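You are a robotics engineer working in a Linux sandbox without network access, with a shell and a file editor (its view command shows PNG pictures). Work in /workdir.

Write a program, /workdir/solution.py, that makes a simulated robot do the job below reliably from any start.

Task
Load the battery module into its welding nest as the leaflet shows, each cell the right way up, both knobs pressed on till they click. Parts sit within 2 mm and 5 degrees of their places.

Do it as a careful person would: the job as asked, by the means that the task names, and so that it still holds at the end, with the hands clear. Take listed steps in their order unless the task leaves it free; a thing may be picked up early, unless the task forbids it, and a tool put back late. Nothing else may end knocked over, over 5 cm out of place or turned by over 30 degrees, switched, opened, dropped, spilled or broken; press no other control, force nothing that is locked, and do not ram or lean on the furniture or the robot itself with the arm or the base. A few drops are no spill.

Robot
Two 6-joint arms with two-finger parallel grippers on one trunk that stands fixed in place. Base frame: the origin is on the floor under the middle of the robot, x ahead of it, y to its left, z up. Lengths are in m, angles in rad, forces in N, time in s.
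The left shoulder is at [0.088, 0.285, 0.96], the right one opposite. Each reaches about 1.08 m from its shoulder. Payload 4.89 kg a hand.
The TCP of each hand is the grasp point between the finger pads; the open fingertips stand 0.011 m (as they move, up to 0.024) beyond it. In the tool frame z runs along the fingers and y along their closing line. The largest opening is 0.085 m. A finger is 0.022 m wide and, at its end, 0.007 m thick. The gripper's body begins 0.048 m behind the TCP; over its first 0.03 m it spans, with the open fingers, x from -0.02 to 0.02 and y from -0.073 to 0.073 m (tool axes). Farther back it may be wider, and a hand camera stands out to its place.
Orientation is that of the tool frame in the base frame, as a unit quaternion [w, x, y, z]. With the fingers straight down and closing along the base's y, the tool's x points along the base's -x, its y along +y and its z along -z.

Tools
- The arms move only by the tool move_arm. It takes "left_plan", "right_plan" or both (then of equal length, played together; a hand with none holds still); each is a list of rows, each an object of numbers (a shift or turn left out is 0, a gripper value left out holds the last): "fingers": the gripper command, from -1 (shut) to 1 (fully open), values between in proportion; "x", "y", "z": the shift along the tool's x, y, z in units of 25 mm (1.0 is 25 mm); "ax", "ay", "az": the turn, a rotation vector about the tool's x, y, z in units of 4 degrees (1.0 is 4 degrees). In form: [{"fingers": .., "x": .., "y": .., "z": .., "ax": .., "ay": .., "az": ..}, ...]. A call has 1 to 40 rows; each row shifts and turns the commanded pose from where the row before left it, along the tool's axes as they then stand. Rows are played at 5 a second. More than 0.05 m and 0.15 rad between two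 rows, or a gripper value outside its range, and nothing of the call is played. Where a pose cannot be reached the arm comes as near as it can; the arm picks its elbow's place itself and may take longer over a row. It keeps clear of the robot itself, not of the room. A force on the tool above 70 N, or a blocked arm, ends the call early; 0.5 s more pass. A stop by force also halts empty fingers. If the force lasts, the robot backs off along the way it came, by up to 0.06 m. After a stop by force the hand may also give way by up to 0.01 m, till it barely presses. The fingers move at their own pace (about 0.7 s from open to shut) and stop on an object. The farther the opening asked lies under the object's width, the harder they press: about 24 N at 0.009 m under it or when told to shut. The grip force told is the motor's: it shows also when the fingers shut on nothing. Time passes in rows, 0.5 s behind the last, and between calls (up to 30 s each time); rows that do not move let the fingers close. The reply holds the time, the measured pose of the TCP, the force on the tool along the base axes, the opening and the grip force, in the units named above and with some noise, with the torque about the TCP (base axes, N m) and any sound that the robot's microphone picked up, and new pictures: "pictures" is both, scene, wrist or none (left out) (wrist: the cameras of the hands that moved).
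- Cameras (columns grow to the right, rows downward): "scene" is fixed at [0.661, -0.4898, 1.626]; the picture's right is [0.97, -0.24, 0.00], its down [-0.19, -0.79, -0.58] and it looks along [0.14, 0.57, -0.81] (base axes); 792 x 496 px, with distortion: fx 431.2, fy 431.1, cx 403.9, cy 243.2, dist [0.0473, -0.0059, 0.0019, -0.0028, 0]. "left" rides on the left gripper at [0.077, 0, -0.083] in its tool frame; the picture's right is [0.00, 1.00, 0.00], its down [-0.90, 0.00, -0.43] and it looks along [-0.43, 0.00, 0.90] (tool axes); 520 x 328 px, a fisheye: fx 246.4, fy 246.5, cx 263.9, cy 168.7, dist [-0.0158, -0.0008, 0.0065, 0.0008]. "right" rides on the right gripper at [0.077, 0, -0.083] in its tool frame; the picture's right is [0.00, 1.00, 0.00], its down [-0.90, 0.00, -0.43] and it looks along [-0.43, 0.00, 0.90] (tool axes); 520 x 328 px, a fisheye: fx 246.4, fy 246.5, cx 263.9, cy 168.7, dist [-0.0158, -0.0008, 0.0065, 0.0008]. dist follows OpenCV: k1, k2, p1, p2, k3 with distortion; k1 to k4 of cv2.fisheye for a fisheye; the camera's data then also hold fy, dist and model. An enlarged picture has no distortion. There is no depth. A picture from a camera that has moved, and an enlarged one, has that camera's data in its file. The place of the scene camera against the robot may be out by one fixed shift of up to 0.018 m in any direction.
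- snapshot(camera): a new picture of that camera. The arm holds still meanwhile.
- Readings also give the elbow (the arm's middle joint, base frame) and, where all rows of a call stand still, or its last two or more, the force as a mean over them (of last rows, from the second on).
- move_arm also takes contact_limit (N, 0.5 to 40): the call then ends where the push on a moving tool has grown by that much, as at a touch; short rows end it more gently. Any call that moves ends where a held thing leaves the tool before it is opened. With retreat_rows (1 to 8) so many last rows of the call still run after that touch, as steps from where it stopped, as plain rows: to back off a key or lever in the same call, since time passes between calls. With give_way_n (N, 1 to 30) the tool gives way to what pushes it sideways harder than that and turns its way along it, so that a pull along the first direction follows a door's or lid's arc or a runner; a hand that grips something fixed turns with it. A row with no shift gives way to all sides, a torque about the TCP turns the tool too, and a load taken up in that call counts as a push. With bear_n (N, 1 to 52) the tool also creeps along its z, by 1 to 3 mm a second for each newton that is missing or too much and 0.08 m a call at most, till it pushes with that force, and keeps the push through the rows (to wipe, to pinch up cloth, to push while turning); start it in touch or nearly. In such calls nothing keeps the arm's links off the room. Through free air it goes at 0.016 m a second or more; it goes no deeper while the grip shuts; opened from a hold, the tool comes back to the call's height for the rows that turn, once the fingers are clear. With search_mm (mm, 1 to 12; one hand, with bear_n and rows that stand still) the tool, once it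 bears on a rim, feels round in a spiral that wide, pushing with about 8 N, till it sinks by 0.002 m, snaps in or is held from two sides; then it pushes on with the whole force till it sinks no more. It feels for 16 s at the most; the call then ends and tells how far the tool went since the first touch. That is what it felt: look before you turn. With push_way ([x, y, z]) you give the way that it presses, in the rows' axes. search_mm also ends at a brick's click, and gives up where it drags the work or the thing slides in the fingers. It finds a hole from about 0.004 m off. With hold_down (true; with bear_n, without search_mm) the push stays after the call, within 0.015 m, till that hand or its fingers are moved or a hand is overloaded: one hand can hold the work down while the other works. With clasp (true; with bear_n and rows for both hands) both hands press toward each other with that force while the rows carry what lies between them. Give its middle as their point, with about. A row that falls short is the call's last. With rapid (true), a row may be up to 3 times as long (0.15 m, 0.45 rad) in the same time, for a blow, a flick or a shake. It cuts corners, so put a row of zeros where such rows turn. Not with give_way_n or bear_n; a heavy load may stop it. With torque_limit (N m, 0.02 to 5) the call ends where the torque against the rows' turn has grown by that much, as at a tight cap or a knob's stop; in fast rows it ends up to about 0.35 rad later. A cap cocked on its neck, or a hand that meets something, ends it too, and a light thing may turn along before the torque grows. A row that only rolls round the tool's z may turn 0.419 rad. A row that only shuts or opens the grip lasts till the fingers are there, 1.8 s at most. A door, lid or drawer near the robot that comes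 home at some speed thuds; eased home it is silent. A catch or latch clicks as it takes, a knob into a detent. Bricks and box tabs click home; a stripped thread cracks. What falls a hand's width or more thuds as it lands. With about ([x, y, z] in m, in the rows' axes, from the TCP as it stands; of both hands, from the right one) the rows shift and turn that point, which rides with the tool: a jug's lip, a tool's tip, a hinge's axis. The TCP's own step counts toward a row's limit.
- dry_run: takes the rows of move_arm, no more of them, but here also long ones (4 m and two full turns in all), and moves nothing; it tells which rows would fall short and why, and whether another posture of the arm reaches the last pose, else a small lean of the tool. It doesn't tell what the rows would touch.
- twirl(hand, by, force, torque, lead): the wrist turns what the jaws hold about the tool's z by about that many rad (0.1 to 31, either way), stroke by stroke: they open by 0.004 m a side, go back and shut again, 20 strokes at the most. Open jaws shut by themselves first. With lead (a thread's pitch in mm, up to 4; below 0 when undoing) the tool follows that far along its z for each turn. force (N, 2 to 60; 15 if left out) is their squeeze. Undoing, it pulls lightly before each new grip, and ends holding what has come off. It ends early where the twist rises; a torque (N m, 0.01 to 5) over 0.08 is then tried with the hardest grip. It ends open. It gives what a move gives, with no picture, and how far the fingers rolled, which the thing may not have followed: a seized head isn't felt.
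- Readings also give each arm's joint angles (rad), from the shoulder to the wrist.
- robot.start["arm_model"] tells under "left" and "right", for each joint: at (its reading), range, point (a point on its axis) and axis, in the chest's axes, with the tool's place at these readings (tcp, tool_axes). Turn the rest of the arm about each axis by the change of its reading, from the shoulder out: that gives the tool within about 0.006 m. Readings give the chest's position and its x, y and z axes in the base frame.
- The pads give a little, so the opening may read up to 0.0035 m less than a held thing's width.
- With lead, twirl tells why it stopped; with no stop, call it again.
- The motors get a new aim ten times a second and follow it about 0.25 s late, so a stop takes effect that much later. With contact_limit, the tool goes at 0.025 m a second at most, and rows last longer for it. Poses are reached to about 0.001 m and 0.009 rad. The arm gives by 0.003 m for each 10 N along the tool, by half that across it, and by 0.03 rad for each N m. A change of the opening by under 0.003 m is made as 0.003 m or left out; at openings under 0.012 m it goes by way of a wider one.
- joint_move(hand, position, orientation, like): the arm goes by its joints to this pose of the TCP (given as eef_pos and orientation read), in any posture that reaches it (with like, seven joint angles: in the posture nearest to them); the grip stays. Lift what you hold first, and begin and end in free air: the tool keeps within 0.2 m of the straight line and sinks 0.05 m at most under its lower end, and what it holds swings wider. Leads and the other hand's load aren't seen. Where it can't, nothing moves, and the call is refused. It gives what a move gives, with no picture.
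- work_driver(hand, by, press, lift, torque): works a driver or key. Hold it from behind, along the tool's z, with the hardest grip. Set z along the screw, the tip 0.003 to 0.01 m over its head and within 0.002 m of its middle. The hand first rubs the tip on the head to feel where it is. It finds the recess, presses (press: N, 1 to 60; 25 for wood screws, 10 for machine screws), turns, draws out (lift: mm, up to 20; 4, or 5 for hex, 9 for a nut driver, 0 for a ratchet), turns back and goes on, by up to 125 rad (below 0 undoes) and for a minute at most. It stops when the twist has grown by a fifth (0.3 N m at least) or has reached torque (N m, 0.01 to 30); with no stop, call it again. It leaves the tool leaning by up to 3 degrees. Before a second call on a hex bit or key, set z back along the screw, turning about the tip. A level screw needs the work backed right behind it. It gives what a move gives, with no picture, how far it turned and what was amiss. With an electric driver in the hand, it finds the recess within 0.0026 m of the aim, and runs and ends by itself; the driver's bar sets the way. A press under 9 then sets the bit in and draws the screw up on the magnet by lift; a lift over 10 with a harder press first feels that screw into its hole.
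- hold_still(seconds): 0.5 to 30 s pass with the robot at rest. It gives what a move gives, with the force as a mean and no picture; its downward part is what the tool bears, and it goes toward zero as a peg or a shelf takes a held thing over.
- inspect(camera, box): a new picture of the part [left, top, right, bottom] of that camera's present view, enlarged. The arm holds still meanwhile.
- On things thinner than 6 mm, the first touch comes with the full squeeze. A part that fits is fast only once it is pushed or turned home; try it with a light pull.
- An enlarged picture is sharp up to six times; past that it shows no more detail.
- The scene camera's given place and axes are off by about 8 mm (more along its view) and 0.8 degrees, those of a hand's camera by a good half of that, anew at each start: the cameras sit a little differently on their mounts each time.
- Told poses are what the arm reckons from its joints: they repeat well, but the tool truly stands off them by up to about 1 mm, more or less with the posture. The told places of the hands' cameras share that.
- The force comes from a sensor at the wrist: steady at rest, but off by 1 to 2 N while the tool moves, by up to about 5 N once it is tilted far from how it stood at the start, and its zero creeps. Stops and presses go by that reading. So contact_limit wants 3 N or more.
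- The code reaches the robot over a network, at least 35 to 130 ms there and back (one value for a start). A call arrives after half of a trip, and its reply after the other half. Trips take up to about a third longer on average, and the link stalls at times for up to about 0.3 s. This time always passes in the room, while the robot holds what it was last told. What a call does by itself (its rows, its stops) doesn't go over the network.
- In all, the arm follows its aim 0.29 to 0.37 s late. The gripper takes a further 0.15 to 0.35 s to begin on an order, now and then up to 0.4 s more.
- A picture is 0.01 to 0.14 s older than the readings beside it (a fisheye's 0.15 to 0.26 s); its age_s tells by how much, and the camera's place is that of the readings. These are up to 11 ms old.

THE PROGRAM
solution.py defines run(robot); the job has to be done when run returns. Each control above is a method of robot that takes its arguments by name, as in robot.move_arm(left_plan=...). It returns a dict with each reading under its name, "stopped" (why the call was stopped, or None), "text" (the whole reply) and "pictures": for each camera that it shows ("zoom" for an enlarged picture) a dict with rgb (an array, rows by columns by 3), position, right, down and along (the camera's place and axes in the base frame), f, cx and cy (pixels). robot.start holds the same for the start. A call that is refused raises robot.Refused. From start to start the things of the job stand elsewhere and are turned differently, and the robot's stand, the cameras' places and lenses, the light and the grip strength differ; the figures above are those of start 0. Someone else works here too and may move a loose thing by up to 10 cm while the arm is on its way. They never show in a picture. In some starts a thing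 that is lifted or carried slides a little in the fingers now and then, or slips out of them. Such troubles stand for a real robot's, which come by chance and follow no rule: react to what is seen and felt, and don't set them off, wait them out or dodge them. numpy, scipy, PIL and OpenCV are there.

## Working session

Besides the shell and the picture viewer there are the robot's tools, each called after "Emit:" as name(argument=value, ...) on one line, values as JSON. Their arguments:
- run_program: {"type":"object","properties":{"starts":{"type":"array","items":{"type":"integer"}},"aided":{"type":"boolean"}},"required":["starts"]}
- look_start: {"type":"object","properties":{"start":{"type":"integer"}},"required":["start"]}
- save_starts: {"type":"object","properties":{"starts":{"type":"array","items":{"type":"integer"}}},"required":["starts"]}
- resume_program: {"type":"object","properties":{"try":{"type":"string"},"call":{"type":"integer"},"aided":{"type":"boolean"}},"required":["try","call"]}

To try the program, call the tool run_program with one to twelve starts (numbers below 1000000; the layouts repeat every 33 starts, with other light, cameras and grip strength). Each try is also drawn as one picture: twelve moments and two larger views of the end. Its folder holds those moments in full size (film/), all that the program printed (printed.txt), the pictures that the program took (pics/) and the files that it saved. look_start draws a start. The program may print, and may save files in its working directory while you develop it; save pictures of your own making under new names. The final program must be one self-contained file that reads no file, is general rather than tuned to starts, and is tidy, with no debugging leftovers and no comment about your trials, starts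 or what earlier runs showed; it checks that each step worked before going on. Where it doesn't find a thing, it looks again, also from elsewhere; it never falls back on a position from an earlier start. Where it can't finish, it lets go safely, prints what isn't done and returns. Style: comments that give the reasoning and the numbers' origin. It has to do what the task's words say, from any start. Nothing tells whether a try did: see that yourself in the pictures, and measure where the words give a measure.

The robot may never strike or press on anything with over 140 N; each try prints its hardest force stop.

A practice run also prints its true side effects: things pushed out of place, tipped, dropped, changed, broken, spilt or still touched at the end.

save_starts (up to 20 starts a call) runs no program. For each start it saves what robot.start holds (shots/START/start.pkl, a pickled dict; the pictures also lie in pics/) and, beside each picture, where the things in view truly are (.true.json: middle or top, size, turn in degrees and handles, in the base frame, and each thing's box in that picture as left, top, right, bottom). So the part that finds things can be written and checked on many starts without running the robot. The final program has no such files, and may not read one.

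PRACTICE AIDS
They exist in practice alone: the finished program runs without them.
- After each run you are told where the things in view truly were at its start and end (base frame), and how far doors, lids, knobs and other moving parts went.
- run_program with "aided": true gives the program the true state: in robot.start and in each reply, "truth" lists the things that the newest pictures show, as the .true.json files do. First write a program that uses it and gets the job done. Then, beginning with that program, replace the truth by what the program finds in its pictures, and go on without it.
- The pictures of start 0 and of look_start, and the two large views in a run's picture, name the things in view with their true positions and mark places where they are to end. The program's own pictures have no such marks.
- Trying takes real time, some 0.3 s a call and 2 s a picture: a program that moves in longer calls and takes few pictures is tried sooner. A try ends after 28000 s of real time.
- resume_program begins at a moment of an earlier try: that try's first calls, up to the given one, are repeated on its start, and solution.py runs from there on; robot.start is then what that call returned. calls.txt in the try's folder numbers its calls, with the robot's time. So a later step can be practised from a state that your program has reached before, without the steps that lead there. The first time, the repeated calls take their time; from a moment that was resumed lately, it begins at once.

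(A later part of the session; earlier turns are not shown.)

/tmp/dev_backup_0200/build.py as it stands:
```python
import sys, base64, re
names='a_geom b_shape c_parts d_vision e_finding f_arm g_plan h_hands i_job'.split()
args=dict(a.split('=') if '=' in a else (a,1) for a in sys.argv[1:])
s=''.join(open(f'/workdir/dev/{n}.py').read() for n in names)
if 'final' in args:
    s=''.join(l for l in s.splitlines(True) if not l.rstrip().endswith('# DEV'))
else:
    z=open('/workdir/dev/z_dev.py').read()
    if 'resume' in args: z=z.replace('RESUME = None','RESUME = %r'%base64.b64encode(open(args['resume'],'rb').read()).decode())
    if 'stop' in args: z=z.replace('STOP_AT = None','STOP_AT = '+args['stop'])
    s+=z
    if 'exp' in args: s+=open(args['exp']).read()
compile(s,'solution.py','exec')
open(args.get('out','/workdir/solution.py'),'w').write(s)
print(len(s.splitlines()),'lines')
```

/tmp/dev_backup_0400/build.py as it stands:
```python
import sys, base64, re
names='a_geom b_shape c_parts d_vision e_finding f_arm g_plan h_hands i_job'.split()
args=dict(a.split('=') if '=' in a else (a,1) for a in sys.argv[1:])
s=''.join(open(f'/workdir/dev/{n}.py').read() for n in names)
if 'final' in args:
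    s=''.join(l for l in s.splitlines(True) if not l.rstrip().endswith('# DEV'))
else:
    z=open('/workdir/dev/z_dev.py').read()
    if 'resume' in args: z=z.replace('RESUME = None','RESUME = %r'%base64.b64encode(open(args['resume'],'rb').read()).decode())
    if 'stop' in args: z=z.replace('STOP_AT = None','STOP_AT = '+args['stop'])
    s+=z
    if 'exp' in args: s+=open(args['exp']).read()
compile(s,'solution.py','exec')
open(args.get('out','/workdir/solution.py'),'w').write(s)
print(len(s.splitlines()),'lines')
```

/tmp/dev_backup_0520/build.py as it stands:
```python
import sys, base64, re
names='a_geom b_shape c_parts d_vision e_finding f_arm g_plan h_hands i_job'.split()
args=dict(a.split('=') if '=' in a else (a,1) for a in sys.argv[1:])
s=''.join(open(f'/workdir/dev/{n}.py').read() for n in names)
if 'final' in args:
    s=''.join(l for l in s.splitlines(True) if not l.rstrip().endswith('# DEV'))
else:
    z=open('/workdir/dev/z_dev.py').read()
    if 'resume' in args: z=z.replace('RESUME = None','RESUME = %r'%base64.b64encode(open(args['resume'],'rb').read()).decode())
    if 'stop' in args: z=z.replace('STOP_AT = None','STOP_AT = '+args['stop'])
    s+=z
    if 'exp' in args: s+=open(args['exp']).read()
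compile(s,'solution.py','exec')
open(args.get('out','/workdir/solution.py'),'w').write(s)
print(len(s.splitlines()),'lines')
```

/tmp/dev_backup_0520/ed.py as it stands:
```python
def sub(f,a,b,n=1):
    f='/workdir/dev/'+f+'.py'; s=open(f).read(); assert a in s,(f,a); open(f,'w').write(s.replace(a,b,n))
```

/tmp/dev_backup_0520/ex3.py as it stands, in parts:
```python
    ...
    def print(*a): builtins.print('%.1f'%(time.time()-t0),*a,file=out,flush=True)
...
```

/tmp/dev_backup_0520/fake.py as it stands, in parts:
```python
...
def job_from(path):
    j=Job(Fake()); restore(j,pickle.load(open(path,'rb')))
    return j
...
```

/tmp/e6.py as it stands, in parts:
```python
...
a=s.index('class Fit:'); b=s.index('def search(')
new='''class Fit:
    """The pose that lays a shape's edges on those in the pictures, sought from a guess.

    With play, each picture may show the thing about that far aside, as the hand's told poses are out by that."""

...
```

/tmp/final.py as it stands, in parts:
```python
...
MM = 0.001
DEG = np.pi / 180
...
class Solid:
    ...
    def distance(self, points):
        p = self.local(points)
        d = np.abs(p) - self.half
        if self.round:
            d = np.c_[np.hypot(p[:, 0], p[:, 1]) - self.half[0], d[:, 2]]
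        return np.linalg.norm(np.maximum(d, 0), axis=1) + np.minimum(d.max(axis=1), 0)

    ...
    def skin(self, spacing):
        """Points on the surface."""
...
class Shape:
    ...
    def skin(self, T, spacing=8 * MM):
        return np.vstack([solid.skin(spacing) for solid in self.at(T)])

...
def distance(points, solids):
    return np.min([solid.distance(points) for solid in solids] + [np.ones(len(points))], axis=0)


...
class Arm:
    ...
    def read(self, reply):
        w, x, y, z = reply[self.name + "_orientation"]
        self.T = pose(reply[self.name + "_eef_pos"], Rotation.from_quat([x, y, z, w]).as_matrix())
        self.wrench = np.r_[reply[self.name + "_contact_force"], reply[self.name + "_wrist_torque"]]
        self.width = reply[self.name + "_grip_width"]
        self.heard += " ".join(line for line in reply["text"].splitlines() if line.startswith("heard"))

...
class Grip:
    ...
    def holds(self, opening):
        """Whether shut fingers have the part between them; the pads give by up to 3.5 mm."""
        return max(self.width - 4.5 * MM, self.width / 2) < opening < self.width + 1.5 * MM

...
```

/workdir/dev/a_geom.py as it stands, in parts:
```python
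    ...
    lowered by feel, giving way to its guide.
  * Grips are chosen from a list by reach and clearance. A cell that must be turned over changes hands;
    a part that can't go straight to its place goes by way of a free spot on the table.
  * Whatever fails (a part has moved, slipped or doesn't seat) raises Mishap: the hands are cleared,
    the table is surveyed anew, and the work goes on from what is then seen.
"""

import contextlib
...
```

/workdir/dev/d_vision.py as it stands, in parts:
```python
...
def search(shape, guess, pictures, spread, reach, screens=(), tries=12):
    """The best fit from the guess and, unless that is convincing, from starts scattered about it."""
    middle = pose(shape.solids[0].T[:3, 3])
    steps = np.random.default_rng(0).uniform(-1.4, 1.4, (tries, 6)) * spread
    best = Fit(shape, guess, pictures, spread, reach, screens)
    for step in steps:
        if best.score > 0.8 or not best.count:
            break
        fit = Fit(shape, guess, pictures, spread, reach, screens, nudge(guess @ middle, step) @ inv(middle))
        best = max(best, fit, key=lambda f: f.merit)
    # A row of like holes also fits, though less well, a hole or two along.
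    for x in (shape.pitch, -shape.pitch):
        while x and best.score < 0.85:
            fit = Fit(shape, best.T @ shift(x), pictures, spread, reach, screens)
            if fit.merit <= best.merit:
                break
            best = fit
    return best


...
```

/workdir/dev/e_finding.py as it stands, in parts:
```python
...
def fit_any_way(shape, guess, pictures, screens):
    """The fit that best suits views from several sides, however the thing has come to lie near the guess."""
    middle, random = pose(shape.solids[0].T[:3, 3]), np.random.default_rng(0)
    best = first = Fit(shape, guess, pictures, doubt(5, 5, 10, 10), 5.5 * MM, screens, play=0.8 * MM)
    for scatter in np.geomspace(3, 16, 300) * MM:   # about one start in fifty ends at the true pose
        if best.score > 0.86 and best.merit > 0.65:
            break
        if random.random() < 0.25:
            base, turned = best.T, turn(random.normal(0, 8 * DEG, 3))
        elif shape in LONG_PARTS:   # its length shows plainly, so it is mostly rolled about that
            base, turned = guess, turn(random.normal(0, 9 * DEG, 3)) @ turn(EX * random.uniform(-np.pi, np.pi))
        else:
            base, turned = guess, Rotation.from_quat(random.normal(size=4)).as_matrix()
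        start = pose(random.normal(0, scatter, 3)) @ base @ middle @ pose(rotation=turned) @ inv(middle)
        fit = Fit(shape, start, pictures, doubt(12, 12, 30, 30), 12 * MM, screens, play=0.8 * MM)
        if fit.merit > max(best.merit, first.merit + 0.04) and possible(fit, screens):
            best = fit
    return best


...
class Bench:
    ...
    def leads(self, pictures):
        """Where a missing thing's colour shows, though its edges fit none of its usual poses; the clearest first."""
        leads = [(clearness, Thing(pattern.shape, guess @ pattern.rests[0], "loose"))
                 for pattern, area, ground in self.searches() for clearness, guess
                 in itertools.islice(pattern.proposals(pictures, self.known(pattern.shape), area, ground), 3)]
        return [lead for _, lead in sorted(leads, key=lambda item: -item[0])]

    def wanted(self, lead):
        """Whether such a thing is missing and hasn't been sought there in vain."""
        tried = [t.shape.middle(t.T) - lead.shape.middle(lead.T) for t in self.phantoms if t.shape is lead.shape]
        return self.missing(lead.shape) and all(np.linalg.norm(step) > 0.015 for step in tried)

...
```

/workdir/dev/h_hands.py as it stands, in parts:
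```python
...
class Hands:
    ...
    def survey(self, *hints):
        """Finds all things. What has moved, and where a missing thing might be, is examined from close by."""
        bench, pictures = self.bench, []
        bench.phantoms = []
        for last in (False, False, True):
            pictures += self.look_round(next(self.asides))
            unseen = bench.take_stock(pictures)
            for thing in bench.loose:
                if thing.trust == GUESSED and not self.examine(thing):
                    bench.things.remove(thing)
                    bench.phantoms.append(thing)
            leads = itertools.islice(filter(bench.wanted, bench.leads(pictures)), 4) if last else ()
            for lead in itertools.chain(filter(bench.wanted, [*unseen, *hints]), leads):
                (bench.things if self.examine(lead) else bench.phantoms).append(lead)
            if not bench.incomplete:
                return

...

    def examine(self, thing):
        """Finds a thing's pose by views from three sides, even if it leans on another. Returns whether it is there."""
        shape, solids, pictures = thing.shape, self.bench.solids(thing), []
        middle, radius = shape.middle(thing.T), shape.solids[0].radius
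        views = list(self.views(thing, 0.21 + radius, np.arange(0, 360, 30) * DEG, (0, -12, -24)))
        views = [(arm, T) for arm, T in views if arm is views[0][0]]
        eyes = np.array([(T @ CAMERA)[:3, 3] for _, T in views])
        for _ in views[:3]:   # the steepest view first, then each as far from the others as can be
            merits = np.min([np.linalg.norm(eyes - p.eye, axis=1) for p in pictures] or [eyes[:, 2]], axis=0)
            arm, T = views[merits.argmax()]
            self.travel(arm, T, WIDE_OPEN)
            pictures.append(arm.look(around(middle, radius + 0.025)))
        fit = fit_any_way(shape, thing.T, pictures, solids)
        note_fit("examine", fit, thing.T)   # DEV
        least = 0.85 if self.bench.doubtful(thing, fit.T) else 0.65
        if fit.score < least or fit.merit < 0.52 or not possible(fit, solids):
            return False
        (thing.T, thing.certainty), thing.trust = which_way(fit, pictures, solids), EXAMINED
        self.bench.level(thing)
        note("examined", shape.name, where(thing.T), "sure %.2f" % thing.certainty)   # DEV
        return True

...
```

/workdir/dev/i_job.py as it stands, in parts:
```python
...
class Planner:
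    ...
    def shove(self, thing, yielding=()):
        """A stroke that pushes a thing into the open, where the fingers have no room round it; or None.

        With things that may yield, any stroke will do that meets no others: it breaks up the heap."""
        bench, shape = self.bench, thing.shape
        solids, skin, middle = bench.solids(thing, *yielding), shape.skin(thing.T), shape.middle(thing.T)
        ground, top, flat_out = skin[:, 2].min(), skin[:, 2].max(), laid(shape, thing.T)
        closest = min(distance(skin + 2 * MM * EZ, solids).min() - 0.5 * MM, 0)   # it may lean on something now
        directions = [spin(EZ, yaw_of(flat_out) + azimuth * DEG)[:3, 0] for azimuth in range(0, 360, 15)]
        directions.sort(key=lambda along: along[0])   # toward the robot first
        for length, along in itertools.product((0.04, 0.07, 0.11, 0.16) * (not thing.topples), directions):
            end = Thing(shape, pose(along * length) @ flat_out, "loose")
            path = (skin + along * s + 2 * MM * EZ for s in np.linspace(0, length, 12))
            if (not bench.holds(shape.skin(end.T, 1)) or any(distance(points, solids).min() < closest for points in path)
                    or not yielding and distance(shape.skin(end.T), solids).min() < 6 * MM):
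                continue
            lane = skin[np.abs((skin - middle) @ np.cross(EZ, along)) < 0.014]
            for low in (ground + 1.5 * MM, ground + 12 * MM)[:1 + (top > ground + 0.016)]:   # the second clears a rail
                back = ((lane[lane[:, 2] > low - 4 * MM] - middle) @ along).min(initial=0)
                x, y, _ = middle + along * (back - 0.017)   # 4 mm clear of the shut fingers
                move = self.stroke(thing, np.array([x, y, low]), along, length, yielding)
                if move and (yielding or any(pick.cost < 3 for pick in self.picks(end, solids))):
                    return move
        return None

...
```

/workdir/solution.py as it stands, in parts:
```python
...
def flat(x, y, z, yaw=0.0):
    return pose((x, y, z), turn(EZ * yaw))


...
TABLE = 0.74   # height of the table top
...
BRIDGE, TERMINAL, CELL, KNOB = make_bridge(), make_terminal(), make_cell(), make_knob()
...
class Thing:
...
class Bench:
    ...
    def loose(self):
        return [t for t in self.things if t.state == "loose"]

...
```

```bash
cd /workdir && ls runs | grep 046 && grep -av "^ *[0-9]* c[0-9]* t[0-9]*    " runs/046_*147*/log.txt | grep -a -n -B14 -A4 "fingers missed" | cut -c1-210; echo ------; grep -av "^ *[0-9]* c[0-9]* t[0-9]*    " runs/046_*144*/log.txt | grep -a -n -B10 -A8 "fingers missed" | cut -c1-210
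```

```text
046_start137
046_start138
046_start139
046_start140
046_start141
046_start142
046_start143
046_start144
046_start145
046_start146
046_start147
046_start148
246-2418 c421 t1123 fit offer battery cell score 0.95 merit 0.93 n 113 moved [-1.4 -1.2 0.9 | -0.55 -1.26 0.00] err [1.0 0.2 1.2 | 0.30 0.51 3.00] (729.8 -131.8 922.6) yaw 105.0 tilt 73.7 pics [421]
247-2432 c425 t1130 put cell 4 of the front row right G(-4 0 -13) pitch -10 heading -135 open 33 gap 14.0 cost 0.00+1.80
248-2453 c428 t1140 fit load battery cell score 0.95 merit 0.84 n 96 moved [0.4 0.0 -0.1 | -0.11 1.36 -0.00] err [0.9 0.2 0.8 | 0.24 0.47 0.60] (823.2 33.9 949.3) yaw 45.0 tilt 178.3 pics [428]
249-2453 c428 t1140 fit stack stack score 0.74 merit 0.40 n 220 moved [1.1 0.2 -0.1 | -0.00 0.00 -0.12] err [0.3 0.2 0.6 | 0.05 0.05 0.14] (834.2 59.9 754.8) yaw -89.7 tilt 0.0 pics [428]
250-2463 c430 t1145 fit load battery cell score 0.95 merit 0.84 n 96 moved [-0.1 -0.1 -0.1 | 0.04 0.14 0.00] err [0.9 0.2 0.8 | 0.23 0.46 0.60] (820.5 34.6 858.3) yaw 45.6 tilt 179.6 pics [430]
251-2463 c430 t1145 fit stack stack score 0.85 merit 0.47 n 238 moved [1.0 -0.1 0.2 | -0.00 0.00 -0.00] err [0.2 0.1 0.4 | 0.05 0.05 0.12] (834.0 60.1 755.2) yaw -89.6 tilt 0.0 pics [430]
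252-2478 c433 t1150 height 14.2 gap 14.0 off [-0.4 -0.4 0.1 | -0.05 0.04 -0.08]
253-2487 c436 t1153 fit seated battery cell score 0.77 merit 0.65 n 78 moved [-0.0 -0.2 0.4 | 0.18 -0.16 0.00] err [0.6 0.6 1.6 | 1.04 1.06 1.50] (820.9 33.9 828.8) yaw 90.4 tilt 179.8 pics [436]
254-2487 c436 t1153 === checkpoint cell 5 of the front row
255-2488 c436 t1153 fetch battery cell (734.1 -4.2 750.1) yaw -89.5 tilt 88.7 right G(11 0 81) pitch 52 heading 90 open 33 gap 0.0 cost 2.19+0.59
256-2497 c438 t1159 fit sight battery cell score 0.94 merit 0.88 n 118 moved [-0.4 0.5 -1.5 | 0.27 1.30 -0.00] err [0.4 0.2 0.2 | 0.24 0.30 0.30] (734.5 -2.8 750.5) yaw -89.8 tilt 90.0 pics [438]
257-2497 c438 t1159 === checkpoint cell 5 of the front row
258-2501 c438 t1159 fetch battery cell (734.5 -2.8 750.5) yaw -89.8 tilt 90.0 right G(-16 -0 60) pitch 35 heading 90 open 33 gap 0.0 cost 0.20+0.10
259-2509 c440 t1164 fit sight battery cell score 0.82 merit 0.82 n 118 moved [-0.0 -0.0 1.0 | -0.09 0.02 -0.00] err [0.5 0.2 0.2 | 0.27 0.30 0.30] (734.5 -3.8 750.5) yaw 90.3 tilt 90.0 pics [440]
260:2521 c444 t1175 MISHAP the fingers missed the battery cell
261-2565 c461 t1195 found upper cell frame (833.8 -193.3 749.6) yaw -100.3 tilt 1.7 score 0.85 merit 0.80 sure 0.09
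262-2643 c461 t1195 found welding mask (702.8 391.7 739.1) yaw -160.0 tilt 0.5 score 0.68 merit 0.68 sure inf
263-2648 c461 t1195 found battery cell (648.4 -90.5 750.8) yaw 4.7 tilt 87.7 score 0.97 merit 0.97 sure inf
264-2648 c461 t1195 found bridge bus bar (708.2 109.5 739.9) yaw -0.2 tilt 0.0 score 1.00 merit 1.00 sure 0.20
------
277-2309 c504 t1187 fetch knob (741.7 -28.3 751.0) yaw 90.5 tilt 90.0 right G(-15 0 20) pitch -35 heading -90 open 34 gap 0.0 cost 0.20+0.39
278-2315 c506 t1191 fit sight knob score 0.89 merit 0.89 n 75 moved [-0.0 -0.9 -0.4 | 0.04 -0.00 -0.00] err [0.4 0.2 0.5 | 1.24 0.30 0.30] (740.8 -27.9 751.0) yaw -89.5 tilt 90.0 pics [506]
279-2330 c509 t1200 FORCED DROP knob (741.2 -28.2 815.3) yaw 26.6 tilt 90.0
280-2333 c511 t1203 MISHAP the knob slipped out of the fingers
281-2370 c528 t1227 found knob (746.8 -27.7 762.5) yaw -180.0 tilt 180.0 score 0.79 merit 0.79 sure 0.45
282-2405 c535 t1246 fit examine knob score 0.87 merit 0.87 n 190 moved [0.3 -0.2 19.6 | -31.58 -176.71 0.17] err [0.6 0.6 1.0 | 1.29 1.36 5.95] (746.6 -27.9 742.9) yaw 20.3 tilt 0.5 pics [531, 533, 535]
283-2405 c535 t1246 examined knob (747.6 -28.1 762.5) yaw -159.7 tilt 180.0 sure 0.42
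284-2405 c535 t1246 === checkpoint right knob
285-2407 c535 t1246 fetch knob (747.6 -28.1 762.5) yaw -159.7 tilt 180.0 right G(-14 0 -3) pitch 45 heading -55 open 34 gap 0.0 cost 0.32+0.30
286-2424 c537 t1261 fit sight knob score 0.87 merit 0.87 n 52 moved [0.9 0.7 -0.0 | 0.02 0.01 0.00] err [0.2 0.2 0.7 | 0.29 0.29 4.00] (746.5 -27.8 762.5) yaw -159.7 tilt 180.0 pics [537]
287:2438 c541 t1272 MISHAP the fingers missed the knob
288-2474 c558 t1294 found knob (797.3 34.1 762.5) yaw 180.0 tilt 180.0 score 0.83 merit 0.83 sure 0.47
289-2533 c564 t1310 fit examine knob score 0.87 merit 0.87 n 189 moved [-1.2 -1.0 19.8 | 121.63 -131.03 -0.76] err [0.6 0.6 1.0 | 1.44 1.21 5.19] (798.5 33.1 742.7) yaw -85.7 tilt 1.3 pics [560, 562, 564]
290-2533 c564 t1310 examined knob (799.1 32.9 762.5) yaw 94.3 tilt 180.0 sure 0.44
291-2533 c564 t1310 === checkpoint right knob
292-2543 c564 t1310 fetch knob (799.1 32.9 762.5) yaw 94.3 tilt 180.0 left G(10 -0 -4) pitch -35 heading 94 open 34 gap 0.0 cost 0.20+0.12
293-2570 c566 t1336 fit sight knob score 0.90 merit 0.90 n 68 moved [-0.4 -0.3 0.0 | -0.00 0.00 0.00] err [0.6 0.2 0.6 | 0.29 0.30 4.00] (798.8 32.5 762.5) yaw 94.3 tilt 180.0 pics [566]
294-2582 c569 t1345 set down (744.0 -29.7 751.0) yaw 61.1 tilt 90.0 left G(10 -0 -4) pitch 55 heading -90 open 34 gap 3.0 cost 0.20+0.94
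295-2598 c571 t1352 loose load [-1.1 -0.0 -0.8 | 0.03 0.22 -0.00] 0.95 firm 0.24
```

```bash
cd /workdir && grep -av "^ *[0-9]* c[0-9]* t[0-9]*    " runs/046_*141*/log.txt | grep -a -n -B45 -A22 "doesn't go in" | cut -c1-200
```

```text
224-1802 c384 t922 === checkpoint left bridge bus bar
225-1802 c384 t922 fetch bridge bus bar (769.1 91.7 739.9) yaw 41.3 tilt 0.0 left G(-0 6 30) pitch -20 heading 131 open 18 gap 0.0 cost 0.64+0.38
226-1814 c387 t930 fit sight bridge bus bar score 1.00 merit 1.00 n 99 moved [0.4 -0.2 0.1 | 0.08 0.01 0.23] err [0.1 0.3 0.4 | 0.26 0.26 0.26] (769.6 91.8 740.0) yaw 41.5 tilt 0.1 pics [387]
227-1826 c390 t939 put left bridge bus bar left G(-0 6 30) pitch -20 heading 180 open 18 gap 1.5 cost 0.00+0.47
228-1828 c391 t941 FORCED DROP bridge bus bar (769.2 91.7 858.3) yaw 41.5 tilt 0.1
229-1832 c393 t943 MISHAP the bridge bus bar slipped out of the fingers
230-1882 c411 t971 found welding mask (747.7 340.4 739.9) yaw -140.9 tilt 0.3 score 0.87 merit 0.87 sure inf
231-1887 c411 t971 found bridge bus bar (769.3 93.1 739.9) yaw 41.9 tilt 0.0 score 1.00 merit 1.00 sure 0.21
232-1887 c411 t971 found bridge bus bar (791.2 193.3 739.9) yaw 100.0 tilt 0.0 score 0.87 merit 0.87 sure 0.16
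233-1889 c411 t971 found knob (695.5 -142.2 740.0) yaw 0.0 tilt 0.0 score 1.00 merit 1.00 sure 0.43
234-1889 c411 t971 found knob (855.2 -177.3 740.0) yaw -0.0 tilt 0.1 score 0.89 merit 0.89 sure 0.37
235-1910 c417 t986 fit examine bridge bus bar score 0.98 merit 0.98 n 278 moved [-1.0 -0.4 -0.2 | 0.29 -0.05 -0.03] err [0.5 0.5 0.6 | 0.36 0.31 0.17] (768.8 92.2 739.7) yaw 41.9 tilt 0.3 pics [413, 4
236-1910 c417 t986 examined bridge bus bar (768.8 92.2 740.0) yaw 41.9 tilt 0.0 sure 0.13
237-1910 c417 t986 === checkpoint left bridge bus bar
238-1915 c417 t986 fetch bridge bus bar (768.8 92.2 740.0) yaw 41.9 tilt 0.0 left G(-0 6 30) pitch -20 heading 132 open 18 gap 0.0 cost 0.64+0.12
239-1921 c419 t992 fit sight bridge bus bar score 1.00 merit 1.00 n 99 moved [-0.2 -0.0 -0.0 | 0.07 0.05 0.04] err [0.1 0.3 0.4 | 0.26 0.26 0.26] (768.6 92.0 740.0) yaw 41.9 tilt 0.1 pics [419]
240-1936 c422 t1001 put left bridge bus bar left G(-0 6 30) pitch -20 heading 180 open 18 gap 1.5 cost 0.00+0.48
241-1945 c424 t1005 fit stack stack score 0.87 merit 0.57 n 435 moved [0.4 -0.1 -0.7 | 0.00 0.00 0.49] err [0.1 0.1 0.2 | 0.05 0.05 0.10] (884.9 -40.5 754.8) yaw -89.7 tilt 0.0 pics [424]
242-1952 c426 t1008 fit stack stack score 0.82 merit 0.48 n 372 moved [0.5 0.0 -0.7 | 0.00 -0.01 0.66] err [0.1 0.2 0.2 | 0.05 0.05 0.10] (885.0 -40.6 754.8) yaw -89.6 tilt 0.0 pics [426]
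243-1960 c428 t1012 bar height 2.0 [-0.2   0.2   0.2  -0.03 -0.02 -0.01]
244-1963 c429 t1014 bar height 2.0 [ 0.1   0.6   0.2  -0.09  0.02 -0.03]
245-1970 c432 t1017 fit seated bridge bus bar score 1.00 merit 0.89 n 70 moved [0.3 0.3 -0.3 | 0.09 -0.16 0.13] err [0.1 0.6 0.6 | 0.61 0.64 0.45] (885.0 -1.9 828.5) yaw -89.4 tilt 0.2 pics [432]
246-1970 c432 t1017 === checkpoint middle bridge bus bar
247-1970 c432 t1017 fetch bridge bus bar (791.1 192.1 739.9) yaw 99.7 tilt 0.0 left G(-0 8 29) pitch -25 heading -170 open 18 gap 0.0 cost 1.00+0.24
248-1975 c434 t1021 fit sight bridge bus bar score 1.00 merit 1.00 n 101 moved [-0.4 -0.8 -0.0 | 0.05 0.01 0.49] err [0.1 0.3 0.4 | 0.26 0.28 0.31] (792.0 191.8 739.9) yaw 100.1 tilt 0.1 pics [434]
249-1987 c437 t1030 put middle bridge bus bar left G(-0 7 30) pitch -25 heading -180 open 18 gap 1.5 cost 0.00+0.60
250-1995 c439 t1034 fit stack stack score 0.83 merit 0.57 n 484 moved [0.3 -0.3 -0.7 | 0.00 -0.00 0.64] err [0.1 0.1 0.2 | 0.05 0.05 0.08] (884.7 -40.4 754.8) yaw -89.6 tilt 0.0 pics [439]
251-2001 c441 t1036 fit stack stack score 0.78 merit 0.47 n 394 moved [0.4 -0.5 -0.5 | 0.00 -0.01 0.68] err [0.1 0.2 0.2 | 0.05 0.05 0.09] (884.5 -40.4 755.0) yaw -89.5 tilt 0.0 pics [441]
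252-2015 c443 t1041 bar height 2.8 [-0.4  -0.3   2.3   0.07 -0.07  0.  ]
253-2024 c444 t1043 bar height 2.5 [-0.8   0.1   4.    0.05 -0.07  0.  ]
254-2033 c447 t1046 fit stack stack score 0.78 merit 0.47 n 397 moved [0.7 -0.3 -0.4 | 0.00 -0.01 0.65] err [0.1 0.2 0.2 | 0.05 0.05 0.09] (884.7 -40.8 755.1) yaw -89.6 tilt 0.0 pics [447]
255-2045 c449 t1050 bar height 2.2 [ 0.   -0.1   2.2   0.02 -0.07  0.01]
256-2053 c450 t1052 bar height 2.2 [ 0.3   0.3   4.3   0.   -0.01 -0.01]
257-2061 c453 t1054 fit stack stack score 0.78 merit 0.47 n 396 moved [0.7 -0.2 -0.5 | 0.00 -0.01 0.64] err [0.1 0.1 0.2 | 0.05 0.05 0.09] (884.8 -40.7 755.0) yaw -89.6 tilt 0.0 pics [453]
258-2074 c455 t1058 bar height 2.5 [ 0.    1.    2.6  -0.08 -0.12 -0.02]
259-2083 c456 t1060 bar height 2.4 [ 0.1   0.6   4.5  -0.01 -0.1   0.01]
260-2096 c459 t1063 fit stack stack score 0.73 merit 0.44 n 398 moved [0.1 -0.2 -0.3 | -0.00 -0.00 0.55] err [0.1 0.2 0.2 | 0.05 0.05 0.09] (884.8 -40.2 755.2) yaw -89.7 tilt 0.0 pics [459]
261-2108 c461 t1068 bar height 4.0 [ 0.3  -0.8   4.6   0.13  0.01  0.01]
262-2118 c462 t1070 bar height 4.0 [ 0.1  -0.3   7.5   0.15  0.06  0.03]
263-2127 c465 t1072 fit stack stack score 0.77 merit 0.47 n 392 moved [0.3 -0.2 -0.2 | -0.00 0.00 0.52] err [0.1 0.2 0.2 | 0.05 0.05 0.10] (884.8 -40.4 755.3) yaw -89.7 tilt 0.0 pics [465]
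264-2139 c467 t1076 bar height 3.7 [0.1  0.   4.1  0.06 0.14 0.04]
265-2147 c468 t1078 bar height 3.6 [-0.5  -0.1   7.3   0.1   0.08  0.05]
266-2159 c471 t1080 fit stack stack score 0.78 merit 0.47 n 390 moved [0.8 -0.1 -0.4 | 0.00 -0.01 0.71] err [0.1 0.1 0.2 | 0.05 0.05 0.09] (884.9 -40.9 755.1) yaw -89.5 tilt 0.0 pics [471]
267-2169 c473 t1084 bar height 2.2 [ 0.7   0.7   2.5  -0.08  0.06 -0.02]
268-2180 c474 t1086 bar height 2.0 [ 0.2   0.2   3.5  -0.02 -0.02  0.02]
269:2180 c474 t1086 MISHAP the bridge bus bar doesn't go in
270-2180 c474 t1086 set down (746.0 -40.1 740.0) yaw 89.8 tilt 0.0 left G(-0 7 30) pitch -25 heading 180 open 18 gap 0.0 cost 0.00+0.16
271-2190 c476 t1089 loose load [-0.0 -0.1 -2.0 | 0.35 -0.16 0.28] 0.97 firm 0.34
272-2190 c476 t1089 fit load bridge bus bar score 0.97 merit 0.71 n 69 moved [-0.0 -0.1 -2.0 | 0.35 -0.16 0.28] err [0.1 0.6 0.3 | 0.58 0.43 0.35] (745.8 -39.9 825.3) yaw 90.2 tilt 0.6 pics [476]
273-2206 c480 t1099 fit sight bridge bus bar score 1.00 merit 1.00 n 101 moved [-0.3 -0.1 -0.4 | 0.10 0.01 0.02] err [0.1 0.3 0.4 | 0.26 0.28 0.31] (746.1 -40.4 739.6) yaw 89.8 tilt 0.1 pics [480]
274-2252 c498 t1126 found welding mask (746.3 340.4 739.1) yaw -141.1 tilt 0.4 score 0.94 merit 0.94 sure inf
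275-2253 c498 t1126 found bridge bus bar (746.1 -40.6 739.9) yaw 89.2 tilt 0.0 score 0.90 merit 0.90 sure 0.15
276-2254 c498 t1126 found knob (855.1 -177.0 740.0) yaw 0.0 tilt 0.0 score 0.88 merit 0.88 sure 0.38
277-2254 c498 t1126 found knob (696.3 -141.6 740.0) yaw 0.0 tilt 0.0 score 0.84 merit 0.72 sure 0.36
278-2255 c498 t1126 === checkpoint middle bridge bus bar
279-2261 c498 t1126 fetch bridge bus bar (746.1 -40.4 739.6) yaw 89.8 tilt 0.1 right G(-0 5 30) pitch -15 heading 180 open 18 gap 0.0 cost 0.36+0.45
280-2275 c501 t1139 fit sight bridge bus bar score 1.00 merit 1.00 n 99 moved [0.7 -1.5 0.3 | -0.03 -0.01 -0.62] err [0.1 0.3 0.5 | 0.27 0.28 0.31] (747.6 -39.7 740.0) yaw 89.2 tilt 0.1 pics [501]
281-2287 c504 t1148 put middle bridge bus bar right G(-0 5 30) pitch -15 heading 180 open 18 gap 1.5 cost 0.00+0.32
282-2292 c506 t1150 fit stack stack score 0.87 merit 0.58 n 458 moved [0.1 0.1 -0.1 | 0.01 0.00 0.03] err [0.1 0.1 0.3 | 0.05 0.05 0.09] (885.1 -40.2 755.4) yaw -90.2 tilt 0.0 pics [506]
283-2298 c508 t1152 fit stack stack score 0.85 merit 0.51 n 370 moved [0.3 0.3 -0.5 | 0.02 0.00 -0.03] err [0.1 0.2 0.3 | 0.05 0.05 0.09] (885.4 -40.4 755.0) yaw -90.2 tilt 0.0 pics [508]
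284-2313 c510 t1157 bar height 3.4 [-0.2  -0.4   4.4  -0.01  0.07  0.02]
285-2323 c511 t1159 bar height -0.1 [ 1.5  -0.2   3.   -0.05 -0.04  0.05]
286-2333 c514 t1162 fit stack stack score 0.86 merit 0.51 n 368 moved [0.2 0.4 -0.6 | 0.02 0.00 0.03] err [0.1 0.2 0.3 | 0.05 0.05 0.09] (885.4 -40.3 754.9) yaw -90.2 tilt 0.0 pics [514]
287-2339 c516 t1166 bar height 0.8 [ 1.    0.2   0.3  -0.03  0.16  0.  ]
288-2339 c516 t1166 bar height 0.8 [ 1.    0.2   0.3  -0.03  0.16  0.  ]
289-2345 c519 t1169 fit seated bridge bus bar score 1.00 merit 0.93 n 81 moved [0.1 -0.1 0.2 | -0.54 0.05 -0.12] err [0.1 0.5 0.5 | 0.66 0.68 0.37] (885.2 -53.4 829.1) yaw -90.3 tilt 0.5 pics [519]
290-2345 c519 t1169 === checkpoint welding mask
291-2353 c521 t1174 fit stack stack score 0.74 merit 0.40 n 273 moved [-0.1 0.1 -0.3 | 0.00 0.00 -0.09] err [0.2 0.1 0.2 | 0.05 0.05 0.09] (885.1 -40.0 755.2) yaw -90.3 tilt 0.0 pics [521]
```

```bash
cd /workdir && cp -r dev /tmp/dev_backup_0705 && python3 dev/build.py final out=/tmp/final.py && awk 'length>120{print FILENAME": "FNR": "length}' /tmp/final.py; grep -n "note\b\|note(\|note_\|DEV\|checkpoint\|where(" /tmp/final.py | head; python3 -m pyflakes /tmp/final.py 2>&1 | head -20; python3 - <<'E'
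import ast,re
src=open('/tmp/final.py').read()
t=ast.parse(src)
names=set()
for n in ast.walk(t):
    if isinstance(n,(ast.FunctionDef,ast.ClassDef)): names.add(n.name)
    if isinstance(n,ast.Name) and isinstance(n.ctx,ast.Store) and n.id.isupper(): names.add(n.id)
    if isinstance(n,ast.Attribute) and isinstance(n.ctx,ast.Store): names.add(n.attr)
for n in sorted(names):
    c=len(re.findall(r'\b'+n+r'\b',src))
    if c<2: print('unused',n)
# attributes stored but never loaded
loaded={n.attr for n in ast.walk(t) if isinstance(n,ast.Attribute) and isinstance(n.ctx,ast.Load)}
stored={n.attr for n in ast.walk(t) if isinstance(n,ast.Attribute) and isinstance(n.ctx,ast.Store)}
print('stored only',stored-loaded)
# local variables never read
for f in ast.walk(t):
    if isinstance(f,ast.FunctionDef):
        st={n.id for n in ast.walk(f) if isinstance(n,ast.Name) and isinstance(n.ctx,ast.Store)}|{a.arg for a in f.args.args}
        ld={n.id for n in ast.walk(f) if isinstance(n,ast.Name) and isinstance(n.ctx,ast.Load)}
        u=st-ld-{'_','self'}
        if u: print(f.name,u)
E
cat dev/z_dev.py | head -120
```

```text
2496 lines
/tmp/final.py: 2173: 121
324:        outline = np.where(kind == 2, b > 0.1, (a > 0) != (b > 0)) & (kind != 3)
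326:        colour = np.where(outline[:, None], colour, 0)
717:        self.normal *= np.where((self.normal * out).sum(axis=1) < 0, -1, 1)[:, None]
725:        strength = np.where(colour.any(axis=1)[:, None], (change * colour[:, None]).sum(axis=2),
732:        merit = np.where(peak, strength * np.exp(-(steps / span[:, None]) ** 2), 0)
python3.13: No module named pyflakes
unused run
stored only set()
bore {'shape'}


# ---- development only ----
import pickle, time, base64, os
RESUME = None
STOP_AT = None
_T0 = time.time()
_S = dict(calls=0, t=0.0, pics=0, log=None, start=None)


def note(*a):
    if _S['log'] is None:
        _S['log'] = open('log.txt', 'w')
    print('%4d c%d t%.0f' % (time.time() - _T0, _S['calls'], _S['t']), *a, file=_S['log'], flush=True)


def where(T):
    return '(%.1f %.1f %.1f) yaw %.1f tilt %.1f' % (*(T[:3, 3] / MM), yaw_of(T) / DEG, tilt_of(T) / DEG)


def step_text(s):
    return '[%.1f %.1f %.1f | %.2f %.2f %.2f]' % (*(s[:3] / MM), *(s[3:] / DEG))


def grip_text(s):
    T = s.tool()
    return 'G(%.0f %.0f %.0f) pitch %.0f heading %.0f open %.0f gap %.1f cost %.2f+%.2f' % (
        *(s.grip.G[:3, 3] / MM), np.arcsin(np.clip(T[2, 0], -1, 1)) / DEG, yaw_of(T) / DEG, s.grip.opening / MM, s.gap / MM, s.grip.cost, s.cost)


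class _Watch:
    def __init__(self, robot):
        self._robot, self.start, self.Refused = robot, robot.start, robot.Refused
        if RESUME:
            saved = pickle.loads(base64.b64decode(RESUME))
            self.start = {**robot.start, **saved['start']}
            _S['calls'] = saved['calls']
        _S['start'] = {k: self.start[k] for k in ('arm_model', 'chest position')}
        _S['start']['pictures'] = {h: {k: (np.zeros(v.shape[:2] + (0,)) if k == 'rgb' else v) for k, v in self.start['pictures'][h].items()} for h in ('left', 'right')}

    def __getattr__(self, name):
        def call(**kw):
            reply = getattr(self._robot, name)(**kw)
            _S['calls'] += 1
            _S['t'] = reply.get('t', _S['t'])
            return reply
        return call


def watch(robot):
    return _Watch(robot)


def note_move(arm, rows, limits):
    r, h = arm.reply, arm.name
    known = ('t:', 'left_', 'right_', 'chest', 'left joints', 'right joints')
    extra = ' / '.join(l for l in r['text'].splitlines() if l.strip() and not l.startswith(known))
    note('  ', h[0], '%dr' % rows, limits or '', '(%.1f %.1f %.1f)' % tuple(arm.T[:3, 3] / MM), 'err', step_text(offset(arm.aim, arm.T)),
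         'F', r[h + '_contact_force'], 'M', r[h + '_wrist_torque'], 'w %.1f' % (arm.width / MM), r[h + '_finger_force'], extra[:400], 'STOP' if r['stopped'] else '')


def note_picture(arm, picture, reply):
    d = reply['pictures']['zoom']
    picture.number = _S['calls']
    os.makedirs('meta', exist_ok=True)
    pickle.dump(dict(f=d['f'], cx=d['cx'], cy=d['cy'], tool=picture.tool, mount=picture.mount, white=picture.white, width=arm.width, hand=arm.name,
                     jpg=cv2.imencode('.jpg', np.asarray(d['rgb']), [cv2.IMWRITE_JPEG_QUALITY, 97])[1].tobytes()), open('meta/%04d.pkl' % picture.number, 'wb'))


def note_fit(label, fit, guess):
    sets = getattr(fit, 'sets', [])
    note('fit', label, fit.shape.name, 'score %.2f merit %.2f n %d' % (fit.score, fit.merit, fit.count), 'moved', step_text(offset(guess, fit.T)),
         'err', step_text(np.minimum(fit.error, 1)), where(fit.T), 'pics', [m.picture.number for m in sets])
    os.makedirs('fits', exist_ok=True)
    for m in sets:
        p = m.picture
        im = np.clip(np.maximum(p.image, 0) ** 0.7 * 200, 0, 255).astype(np.uint8)
        ok = m.found & (np.abs(m.miss(fit.T)) < 0.3 * MM + 0.5 * m.pixel)
        for a, o in zip(p.pixels(apply(fit.T, m.point)), ok):
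            cv2.circle(im, tuple(int(round(v * 16)) for v in a), 18, (0, 255, 0) if o else (255, 0, 255), -1, cv2.LINE_AA, 4)
        cv2.putText(im, '%d %s %.2f' % (p.number, label, fit.score), (4, 16), 0, 0.55, (255, 255, 0), 2)
        cv2.imwrite('fits/%04d_%s.jpg' % (p.number, label), im[..., ::-1])
    pickle.dump(dict(shape=fit.shape.name, T=fit.T, guess=guess, pics=[m.picture.number for m in sets]), open('meta/%04d_%s.fit' % (_S['calls'], label), 'wb'))


_SHAPES = {s.name: s for s in (NEST, LEAFLET, TRAY, RAILS, PLATE, LOWER, UPPER, MASK, BRIDGE, TERMINAL, CELL, KNOB)}


def checkpoint(job):
    b = job.bench
    state = dict(calls=_S['calls'], start=_S['start'], front=b.front, things=[(t.shape.name, t.T, t.state, t.certainty) for t in b.things],
                 arms=[dict(mount=a.mount, white=a.white, nest=a.nest, T=a.T) for a in job.arms],
                 plus=[p.T[2, 2] > 0 for p in job.places[2:7]], placed=[b.things.index(p.thing) if p.thing else None for p in job.places])
    os.makedirs('meta', exist_ok=True)
    pickle.dump(state, open('meta/%04d.state' % _S['calls'], 'wb'))
    todo = [i for i, p in enumerate(job.places) if not p.thing]
    note('=== checkpoint', job.places[todo[0]].name if todo else 'end')
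    if STOP_AT is not None and todo and todo[0] >= STOP_AT:
        raise Impasse('dev stop')


def restore(job, state=None):
    if not RESUME and not state:
        return False
    state = state or pickle.loads(base64.b64decode(RESUME))
    job.bench.front = state['front']
    job.bench.table = np.outer(np.abs(CHART_Y) < 0.6, CHART_X > state['front'])
    job.bench.things = []
    for name, T, s, c in state['things']:
        job.bench.things.append(Thing(_SHAPES[name], T, s))
        job.bench.things[-1].certainty = c
    for a, d in zip(job.arms, state['arms']):
        a.__dict__.update({k: v for k, v in d.items() if k != 'T' or not RESUME})
    job.places = places(state['plus'])
    for p, i in zip(job.places, state['placed']):
        p.thing = None if i is None else job.bench.things[i]
    return True
```

```bash
cd /workdir && grep -av "^ *[0-9]* c[0-9]* t[0-9]*    " runs/046_*143*/log.txt | grep -a "shove\|examined\|MISHAP\|set down\|FORCED" | cut -c1-190 | tail -42
```

```text
 783 c182 t407 FORCED DROP battery cell (868.9 1.9 839.5) yaw 171.6 tilt 6.7
 785 c184 t409 MISHAP the battery cell slipped out of the fingers
 855 c208 t452 examined battery cell (897.7 -47.5 750.5) yaw 17.0 tilt 90.0 sure inf
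1311 c303 t678 shove (897.7 -47.5 750.5) yaw 17.0 tilt 90.0 to (906.7 -8.5 750.5) yaw 17.0 tilt 90.0 right
1574 c331 t763 examined battery cell (900.1 -24.4 750.5) yaw 14.9 tilt 90.0 sure inf
1599 c331 t763 shove (900.1 -24.4 750.5) yaw 14.9 tilt 90.0 to (920.0 -59.1 750.5) yaw 14.9 tilt 90.0 left
1798 c361 t881 examined battery cell (913.1 -69.0 750.5) yaw 15.7 tilt 90.0 sure inf
1847 c361 t881 shove (913.1 -69.0 750.5) yaw 15.7 tilt 90.0 to (923.0 -30.3 750.5) yaw 15.7 tilt 90.0 right
2012 c389 t968 examined battery cell (912.0 -41.1 750.5) yaw 7.0 tilt 90.0 sure inf
2053 c392 t985 shove (912.0 -41.0 750.5) yaw -173.1 tilt 90.1 to (907.1 -1.3 750.5) yaw -173.1 tilt 90.1 right
2156 c420 t1047 examined battery cell (906.3 -9.0 750.5) yaw 14.0 tilt 90.0 sure inf
2236 c426 t1074 shove (906.4 -9.0 748.1) yaw -166.0 tilt 91.3 to (916.1 -47.8 748.1) yaw -166.0 tilt 91.3 left
2366 c455 t1143 examined battery cell (908.7 -29.4 750.5) yaw 86.4 tilt 90.0 sure inf
2426 c462 t1176 set down (734.0 -15.2 750.5) yaw -0.1 tilt 90.0 right G(-11 3 35) pitch 10 heading -0 open 78 gap 0.0 cost 2.64+1.61
2467 c469 t1196 MISHAP the battery cell is no longer where it was
2557 c493 t1248 examined battery cell (722.1 -14.8 750.5) yaw -89.7 tilt 90.0 sure inf
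2596 c498 t1269 set down (734.0 -70.2 740.0) yaw -60.1 tilt 0.0 right G(-16 -0 45) pitch -55 heading 120 open 33 gap 3.0 cost 0.20+0.66
2810 c546 t1368 FORCED DROP terminal bus bar (705.6 -126.1 791.3) yaw -20.9 tilt 0.6
2814 c548 t1370 MISHAP the terminal bus bar slipped out of the fingers
2900 c572 t1415 examined terminal bus bar (709.4 -127.6 740.0) yaw -21.3 tilt 0.0 sure 0.42
```

```bash
cd /workdir && python3 - <<'E'
exec(open('/workdir/dev/ed.py').read())
sub('a_geom','''  * Grips are chosen from a list by reach and clearance. A cell that must be turned over changes hands;
    a part that can't go straight to its place goes by way of a free spot on the table.
  * Whatever fails (a part has moved, slipped or doesn't seat) raises Mishap: the hands are cleared,
    the table is surveyed anew, and the work goes on from what is then seen.
''','''  * Grips are chosen from a list by reach and clearance. A cell that must be turned over changes hands;
    a part that can't go straight to its place goes by way of a free spot on the table. One that leaves
    the fingers no room is first pushed into the open.
  * Whatever fails (a part has moved, slipped or doesn't seat) raises Mishap: the hands are cleared, the
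    table is surveyed anew, what has moved is examined from three sides, and the work goes on from there.
''')
sub('e_finding','''# about one start in fifty ends at the true pose''','''# about one guess in fifty leads to the true pose''')
sub('d_vision','''from starts scattered about it.''','''from others scattered about it.''')
sub('i_job','''            if (not bench.holds(shape.skin(end.T, 1)) or any(distance(points, solids).min() < closest for points in path)
                    or not yielding and distance(shape.skin(end.T), solids).min() < 6 * MM):
''','''            if (not bench.holds(shape.skin(end.T, 1))
                    or any(distance(points, solids).min() < closest for points in path)
                    or not yielding and distance(shape.skin(end.T), solids).min() < 6 * MM):
''')
sub('h_hands','''            leads = itertools.islice(filter(bench.wanted, bench.leads(pictures)), 4) if last else ()
            for lead in itertools.chain(filter(bench.wanted, [*unseen, *hints]), leads):
''','''            leads = (lead for lead in bench.leads(pictures) if bench.wanted(lead) and self.ring(lead)) if last else ()
            for lead in itertools.chain(filter(bench.wanted, [*unseen, *hints]), itertools.islice(leads, 4)):
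''')
sub('h_hands','''    def examine(self, thing):
        """Finds a thing's pose by views from three sides, even if it leans on another. Returns whether it is there."""
        shape, solids, pictures = thing.shape, self.bench.solids(thing), []
        middle, radius = shape.middle(thing.T), shape.solids[0].radius
        views = list(self.views(thing, 0.21 + radius, np.arange(0, 360, 30) * DEG, (0, -12, -24)))
        views = [(arm, T) for arm, T in views if arm is views[0][0]]
''','''    def ring(self, thing):
        """Close views from all round a thing, by the nearer arm if that has any."""
        views = list(self.views(thing, 0.21 + thing.shape.solids[0].radius, np.arange(0, 360, 30) * DEG, (0, -12, -24)))
        return [(arm, T) for arm, T in views if arm is views[0][0]]

    def examine(self, thing):
        """Finds a thing's pose by views from three sides, even if it leans on another. Returns whether it is there."""
        shape, solids, views, pictures = thing.shape, self.bench.solids(thing), self.ring(thing), []
        middle, radius = shape.middle(thing.T), shape.solids[0].radius
''')
E
python3 dev/build.py final out=/tmp/final.py && awk 'length>120{print FILENAME": "FNR": "length}' /tmp/final.py; grep -n "#.*\b\(start\|starts\|trial\|trials\|run\|runs\|tried\|earlier\)\b" /tmp/final.py; grep -n '""".*\b\(start\|starts\|trial\|trials\|run\|runs\|tried\|earlier\)\b' /tmp/final.py; cat dev/regress.py; cat dev/fake.py | head -50
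```

```text
2501 lines
345:# is the middle of its underside; x runs along the module toward its right end, as the leaflet
1012:# The later patterns of a kind, for one that has fallen, are tried only while one is missing.
1354:# Where the hand's camera is said to sit. The true place is measured at the start (Arm.calibrate).
2201:        # It falls by itself within 55 mm of the touch; the fingers start up to 12 mm clear of it.
2241:# Where a part stops on a rim, it is tried again this far aside (mm, in the nest's axes).
1768:    """Steps of 5 mm down from start to end, but of 1 mm within 4 mm of the heights where a touch is likely."""
2058:        """What will be in the way when a place has its turn: the earlier parts will be in the nest by then."""
# offline: refit recorded close looks at small parts; writes name.pkl, compares with another
exec(open('/workdir/dev/lab.py').read())
note=lambda *a:None
def tiltname(T): return round(np.arctan2(-T[2,0],T[2,2])/DEG)
def state_before(r,n):
    s=[f for f in sorted(glob.glob(R(r)+'/meta/*.state')) if int(os.path.basename(f)[:4])<=n]
    return job_from(s[-1]) if s else None
def records(labels,names,runs='0{19,20,21,22}'):
    for f in sorted(glob.glob('/workdir/runs/*/meta/*.fit')):
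        r=f.split('/')[3]
        if int(r[:3])<16: continue
        label=os.path.basename(f)[5:-4]
        if label not in labels: continue
        d=pickle.load(open(f,'rb'))
        if d['shape'] in names and d['pics']:
            n=d['pics'][0]; j=state_before(r,n)
            if not j: continue
            sh=_SHAPES[d['shape']]; c=[t for t in j.bench.of(sh,'loose')]
            if not c: continue
            th=min(c,key=lambda t:apart(t.T,d['guess']))
            yield r,n,label,sh,d,pic(r,n),j,th
SMALL=('terminal bus bar','bridge bus bar','knob')
if sys.argv[0].endswith('regress.py'):
    out={}
    for r,n,label,sh,d,p,j,th in records(('sight','side','seated','load'),SMALL):
        sc=j.bench.solids(th)
        if label=='seated': f=search(sh,d['guess'],[p],doubt(1,5,1.5,1.5),4*MM,sc)
        elif label=='load': f=Fit(sh,d['guess'],[p],doubt(0.4,0.2,0.5,0.5),2*MM,sc)
        else: f=search(sh,d['guess'],[p],Thing(sh,d['guess'],'').spread,5.5*MM,sc)
        out[r,n,label,sh.name]=(f.score,f.merit,f.T,d['guess'])
    pickle.dump(out,open('/tmp/reg_%s.pkl'%sys.argv[1],'wb'))
    old=pickle.load(open('/tmp/reg_%s.pkl'%sys.argv[-1],'rb'))
    for name in SMALL:
        for label in ('sight','side','seated','load'):
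            ks=[k for k in out if k[2]==label and k[3]==name and k in old]
            if not ks: continue
            a=np.array([(old[k][0],out[k][0],old[k][1],out[k][1],apart(old[k][2],out[k][2])/MM) for k in ks])
            print(name[:8],label,len(ks),'old',np.percentile(a[:,0],[0,10,50]).round(2),'new',np.percentile(a[:,1],[0,10,50]).round(2),'merit',np.percentile(a[:,2],[0,50]).round(2),np.percentile(a[:,3],[0,50]).round(2),'moved',np.percentile(a[:,4],[50,90,100]).round(2))
# offline: a Job on saved things, with a robot that only integrates rows
import sys, os, pickle, time
os.makedirs('/tmp/off',exist_ok=True); os.chdir('/tmp/off')
for f in 'a_geom b_shape c_parts d_vision e_finding f_arm g_plan h_hands i_job z_dev'.split(): exec(compile(open(f'/workdir/dev/{f}.py').read(),f,'exec'))
np.set_printoptions(precision=2,suppress=True,linewidth=160)
class Fake:
    Refused=RuntimeError
    def __init__(s,n=2): s.start=pickle.load(open(f'/workdir/shots/{n}/start.pkl','rb'))
def job_for(n):
    j=Job(Fake(n)); j.bench.front=0.586; j.bench.table=np.outer(np.abs(CHART_Y)<0.6,CHART_X>0.586)
    j.bench.things=[Thing(_SHAPES[a],T,s) for a,T,s in pickle.load(open(f'/workdir/dev/things{n}.pkl','rb'))]
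    j.places=places([1,0,1,0,1])
    for a in j.arms: a.T=a.home; a.nest=j.bench.nest
    return j
def job_from(path):
    j=Job(Fake()); restore(j,pickle.load(open(path,'rb')))
    return j
def dry(j,verbose=True):
    out=[]
    for p in j.places:
        for k in range(9):
            if p.thing: break
            t=time.time()
            if not j.bench.of(p.shape,'loose'): out.append(p.name+' MISSING'); p.thing=True; break
            m=next(filter(None,j.planner.moves(p)),None)
            if not m:
                out.append(p.name+' NO WAY '+where(j.bench.of(p.shape,'loose')[0].T)); th=j.bench.of(p.shape,'loose')[0]; th.T=j.bench.nest@p.T; th.state='placed'; p.thing=th; break
            thing,a,b,pl=m; st=[a,b]
            line=' || '.join(s.arm.name[0]+' '+grip_text(s)[(0 if i==0 or a.arm is not b.arm else grip_text(s).index('head')):] for i,s in enumerate(st))+' %.1fs'%(time.time()-t)
            if not pl: out.append('DETOUR %s at %s: %s -> %s %s'%(thing.shape.name,p.name,where(thing.T),where(b.T),line)); thing.T=toppled(thing.shape,b.T); thing.safe=True; continue
            if verbose or a.cost+b.cost+a.grip.cost>5.5: out.append(p.name[:14].ljust(14)+' '+line)
            if a.arm is not b.arm:
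                e=meeting(a.arm,b.arm,p.shape,a.grip,b.grip,j.bench.solids())
                if not e: out.append('   NO MEETING '+p.name)
            thing.T=j.bench.nest@p.T; thing.state='placed'; p.thing=thing
        else: out.append(p.name+' LOOP')
    print('\n'.join(out)); return out
if __name__=='__main__' and sys.argv[0].endswith('fake.py'):
    for n in sys.argv[1:]: print('==',n); t=time.time(); dry(job_for(int(n)) if n.isdigit() else job_from('/workdir/'+n),False); print('%.0fs'%(time.time()-t))
```

```bash
cd /workdir && export OPENBLAS_NUM_THREADS=1 && python3 - <<'E'
import sys,glob
sys.argv=['x']
exec(open('/workdir/dev/fake.py').read())
j=job_from(sorted(glob.glob('/workdir/runs/046_start137/meta/*.state'))[0])
for t in j.bench.loose[:6]:
    t0=time.time(); r=j.ring(t); print(t.shape.name,len(r),r[0][0].name if r else None,'%.2fs'%(time.time()-t0))
print(len(j.ring(Thing(CELL,flat(1.126,-0.628,TABLE),'loose'))))
E
python3 dev/build.py final && python3 -c "
import importlib.util,time
t=time.time();s=importlib.util.spec_from_file_location('s','/workdir/solution.py');m=importlib.util.module_from_spec(s);s.loader.exec_module(m);print('import ok',time.time()-t)"
```

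```text
insulating plate 33 right 0.09s
upper cell frame 12 right 0.03s
lower cell frame 8 right 0.02s
welding mask 33 left 0.11s
battery cell 11 left 0.03s
battery cell 33 left 0.08s
0
2501 lines
import ok 0.7553629875183105
```

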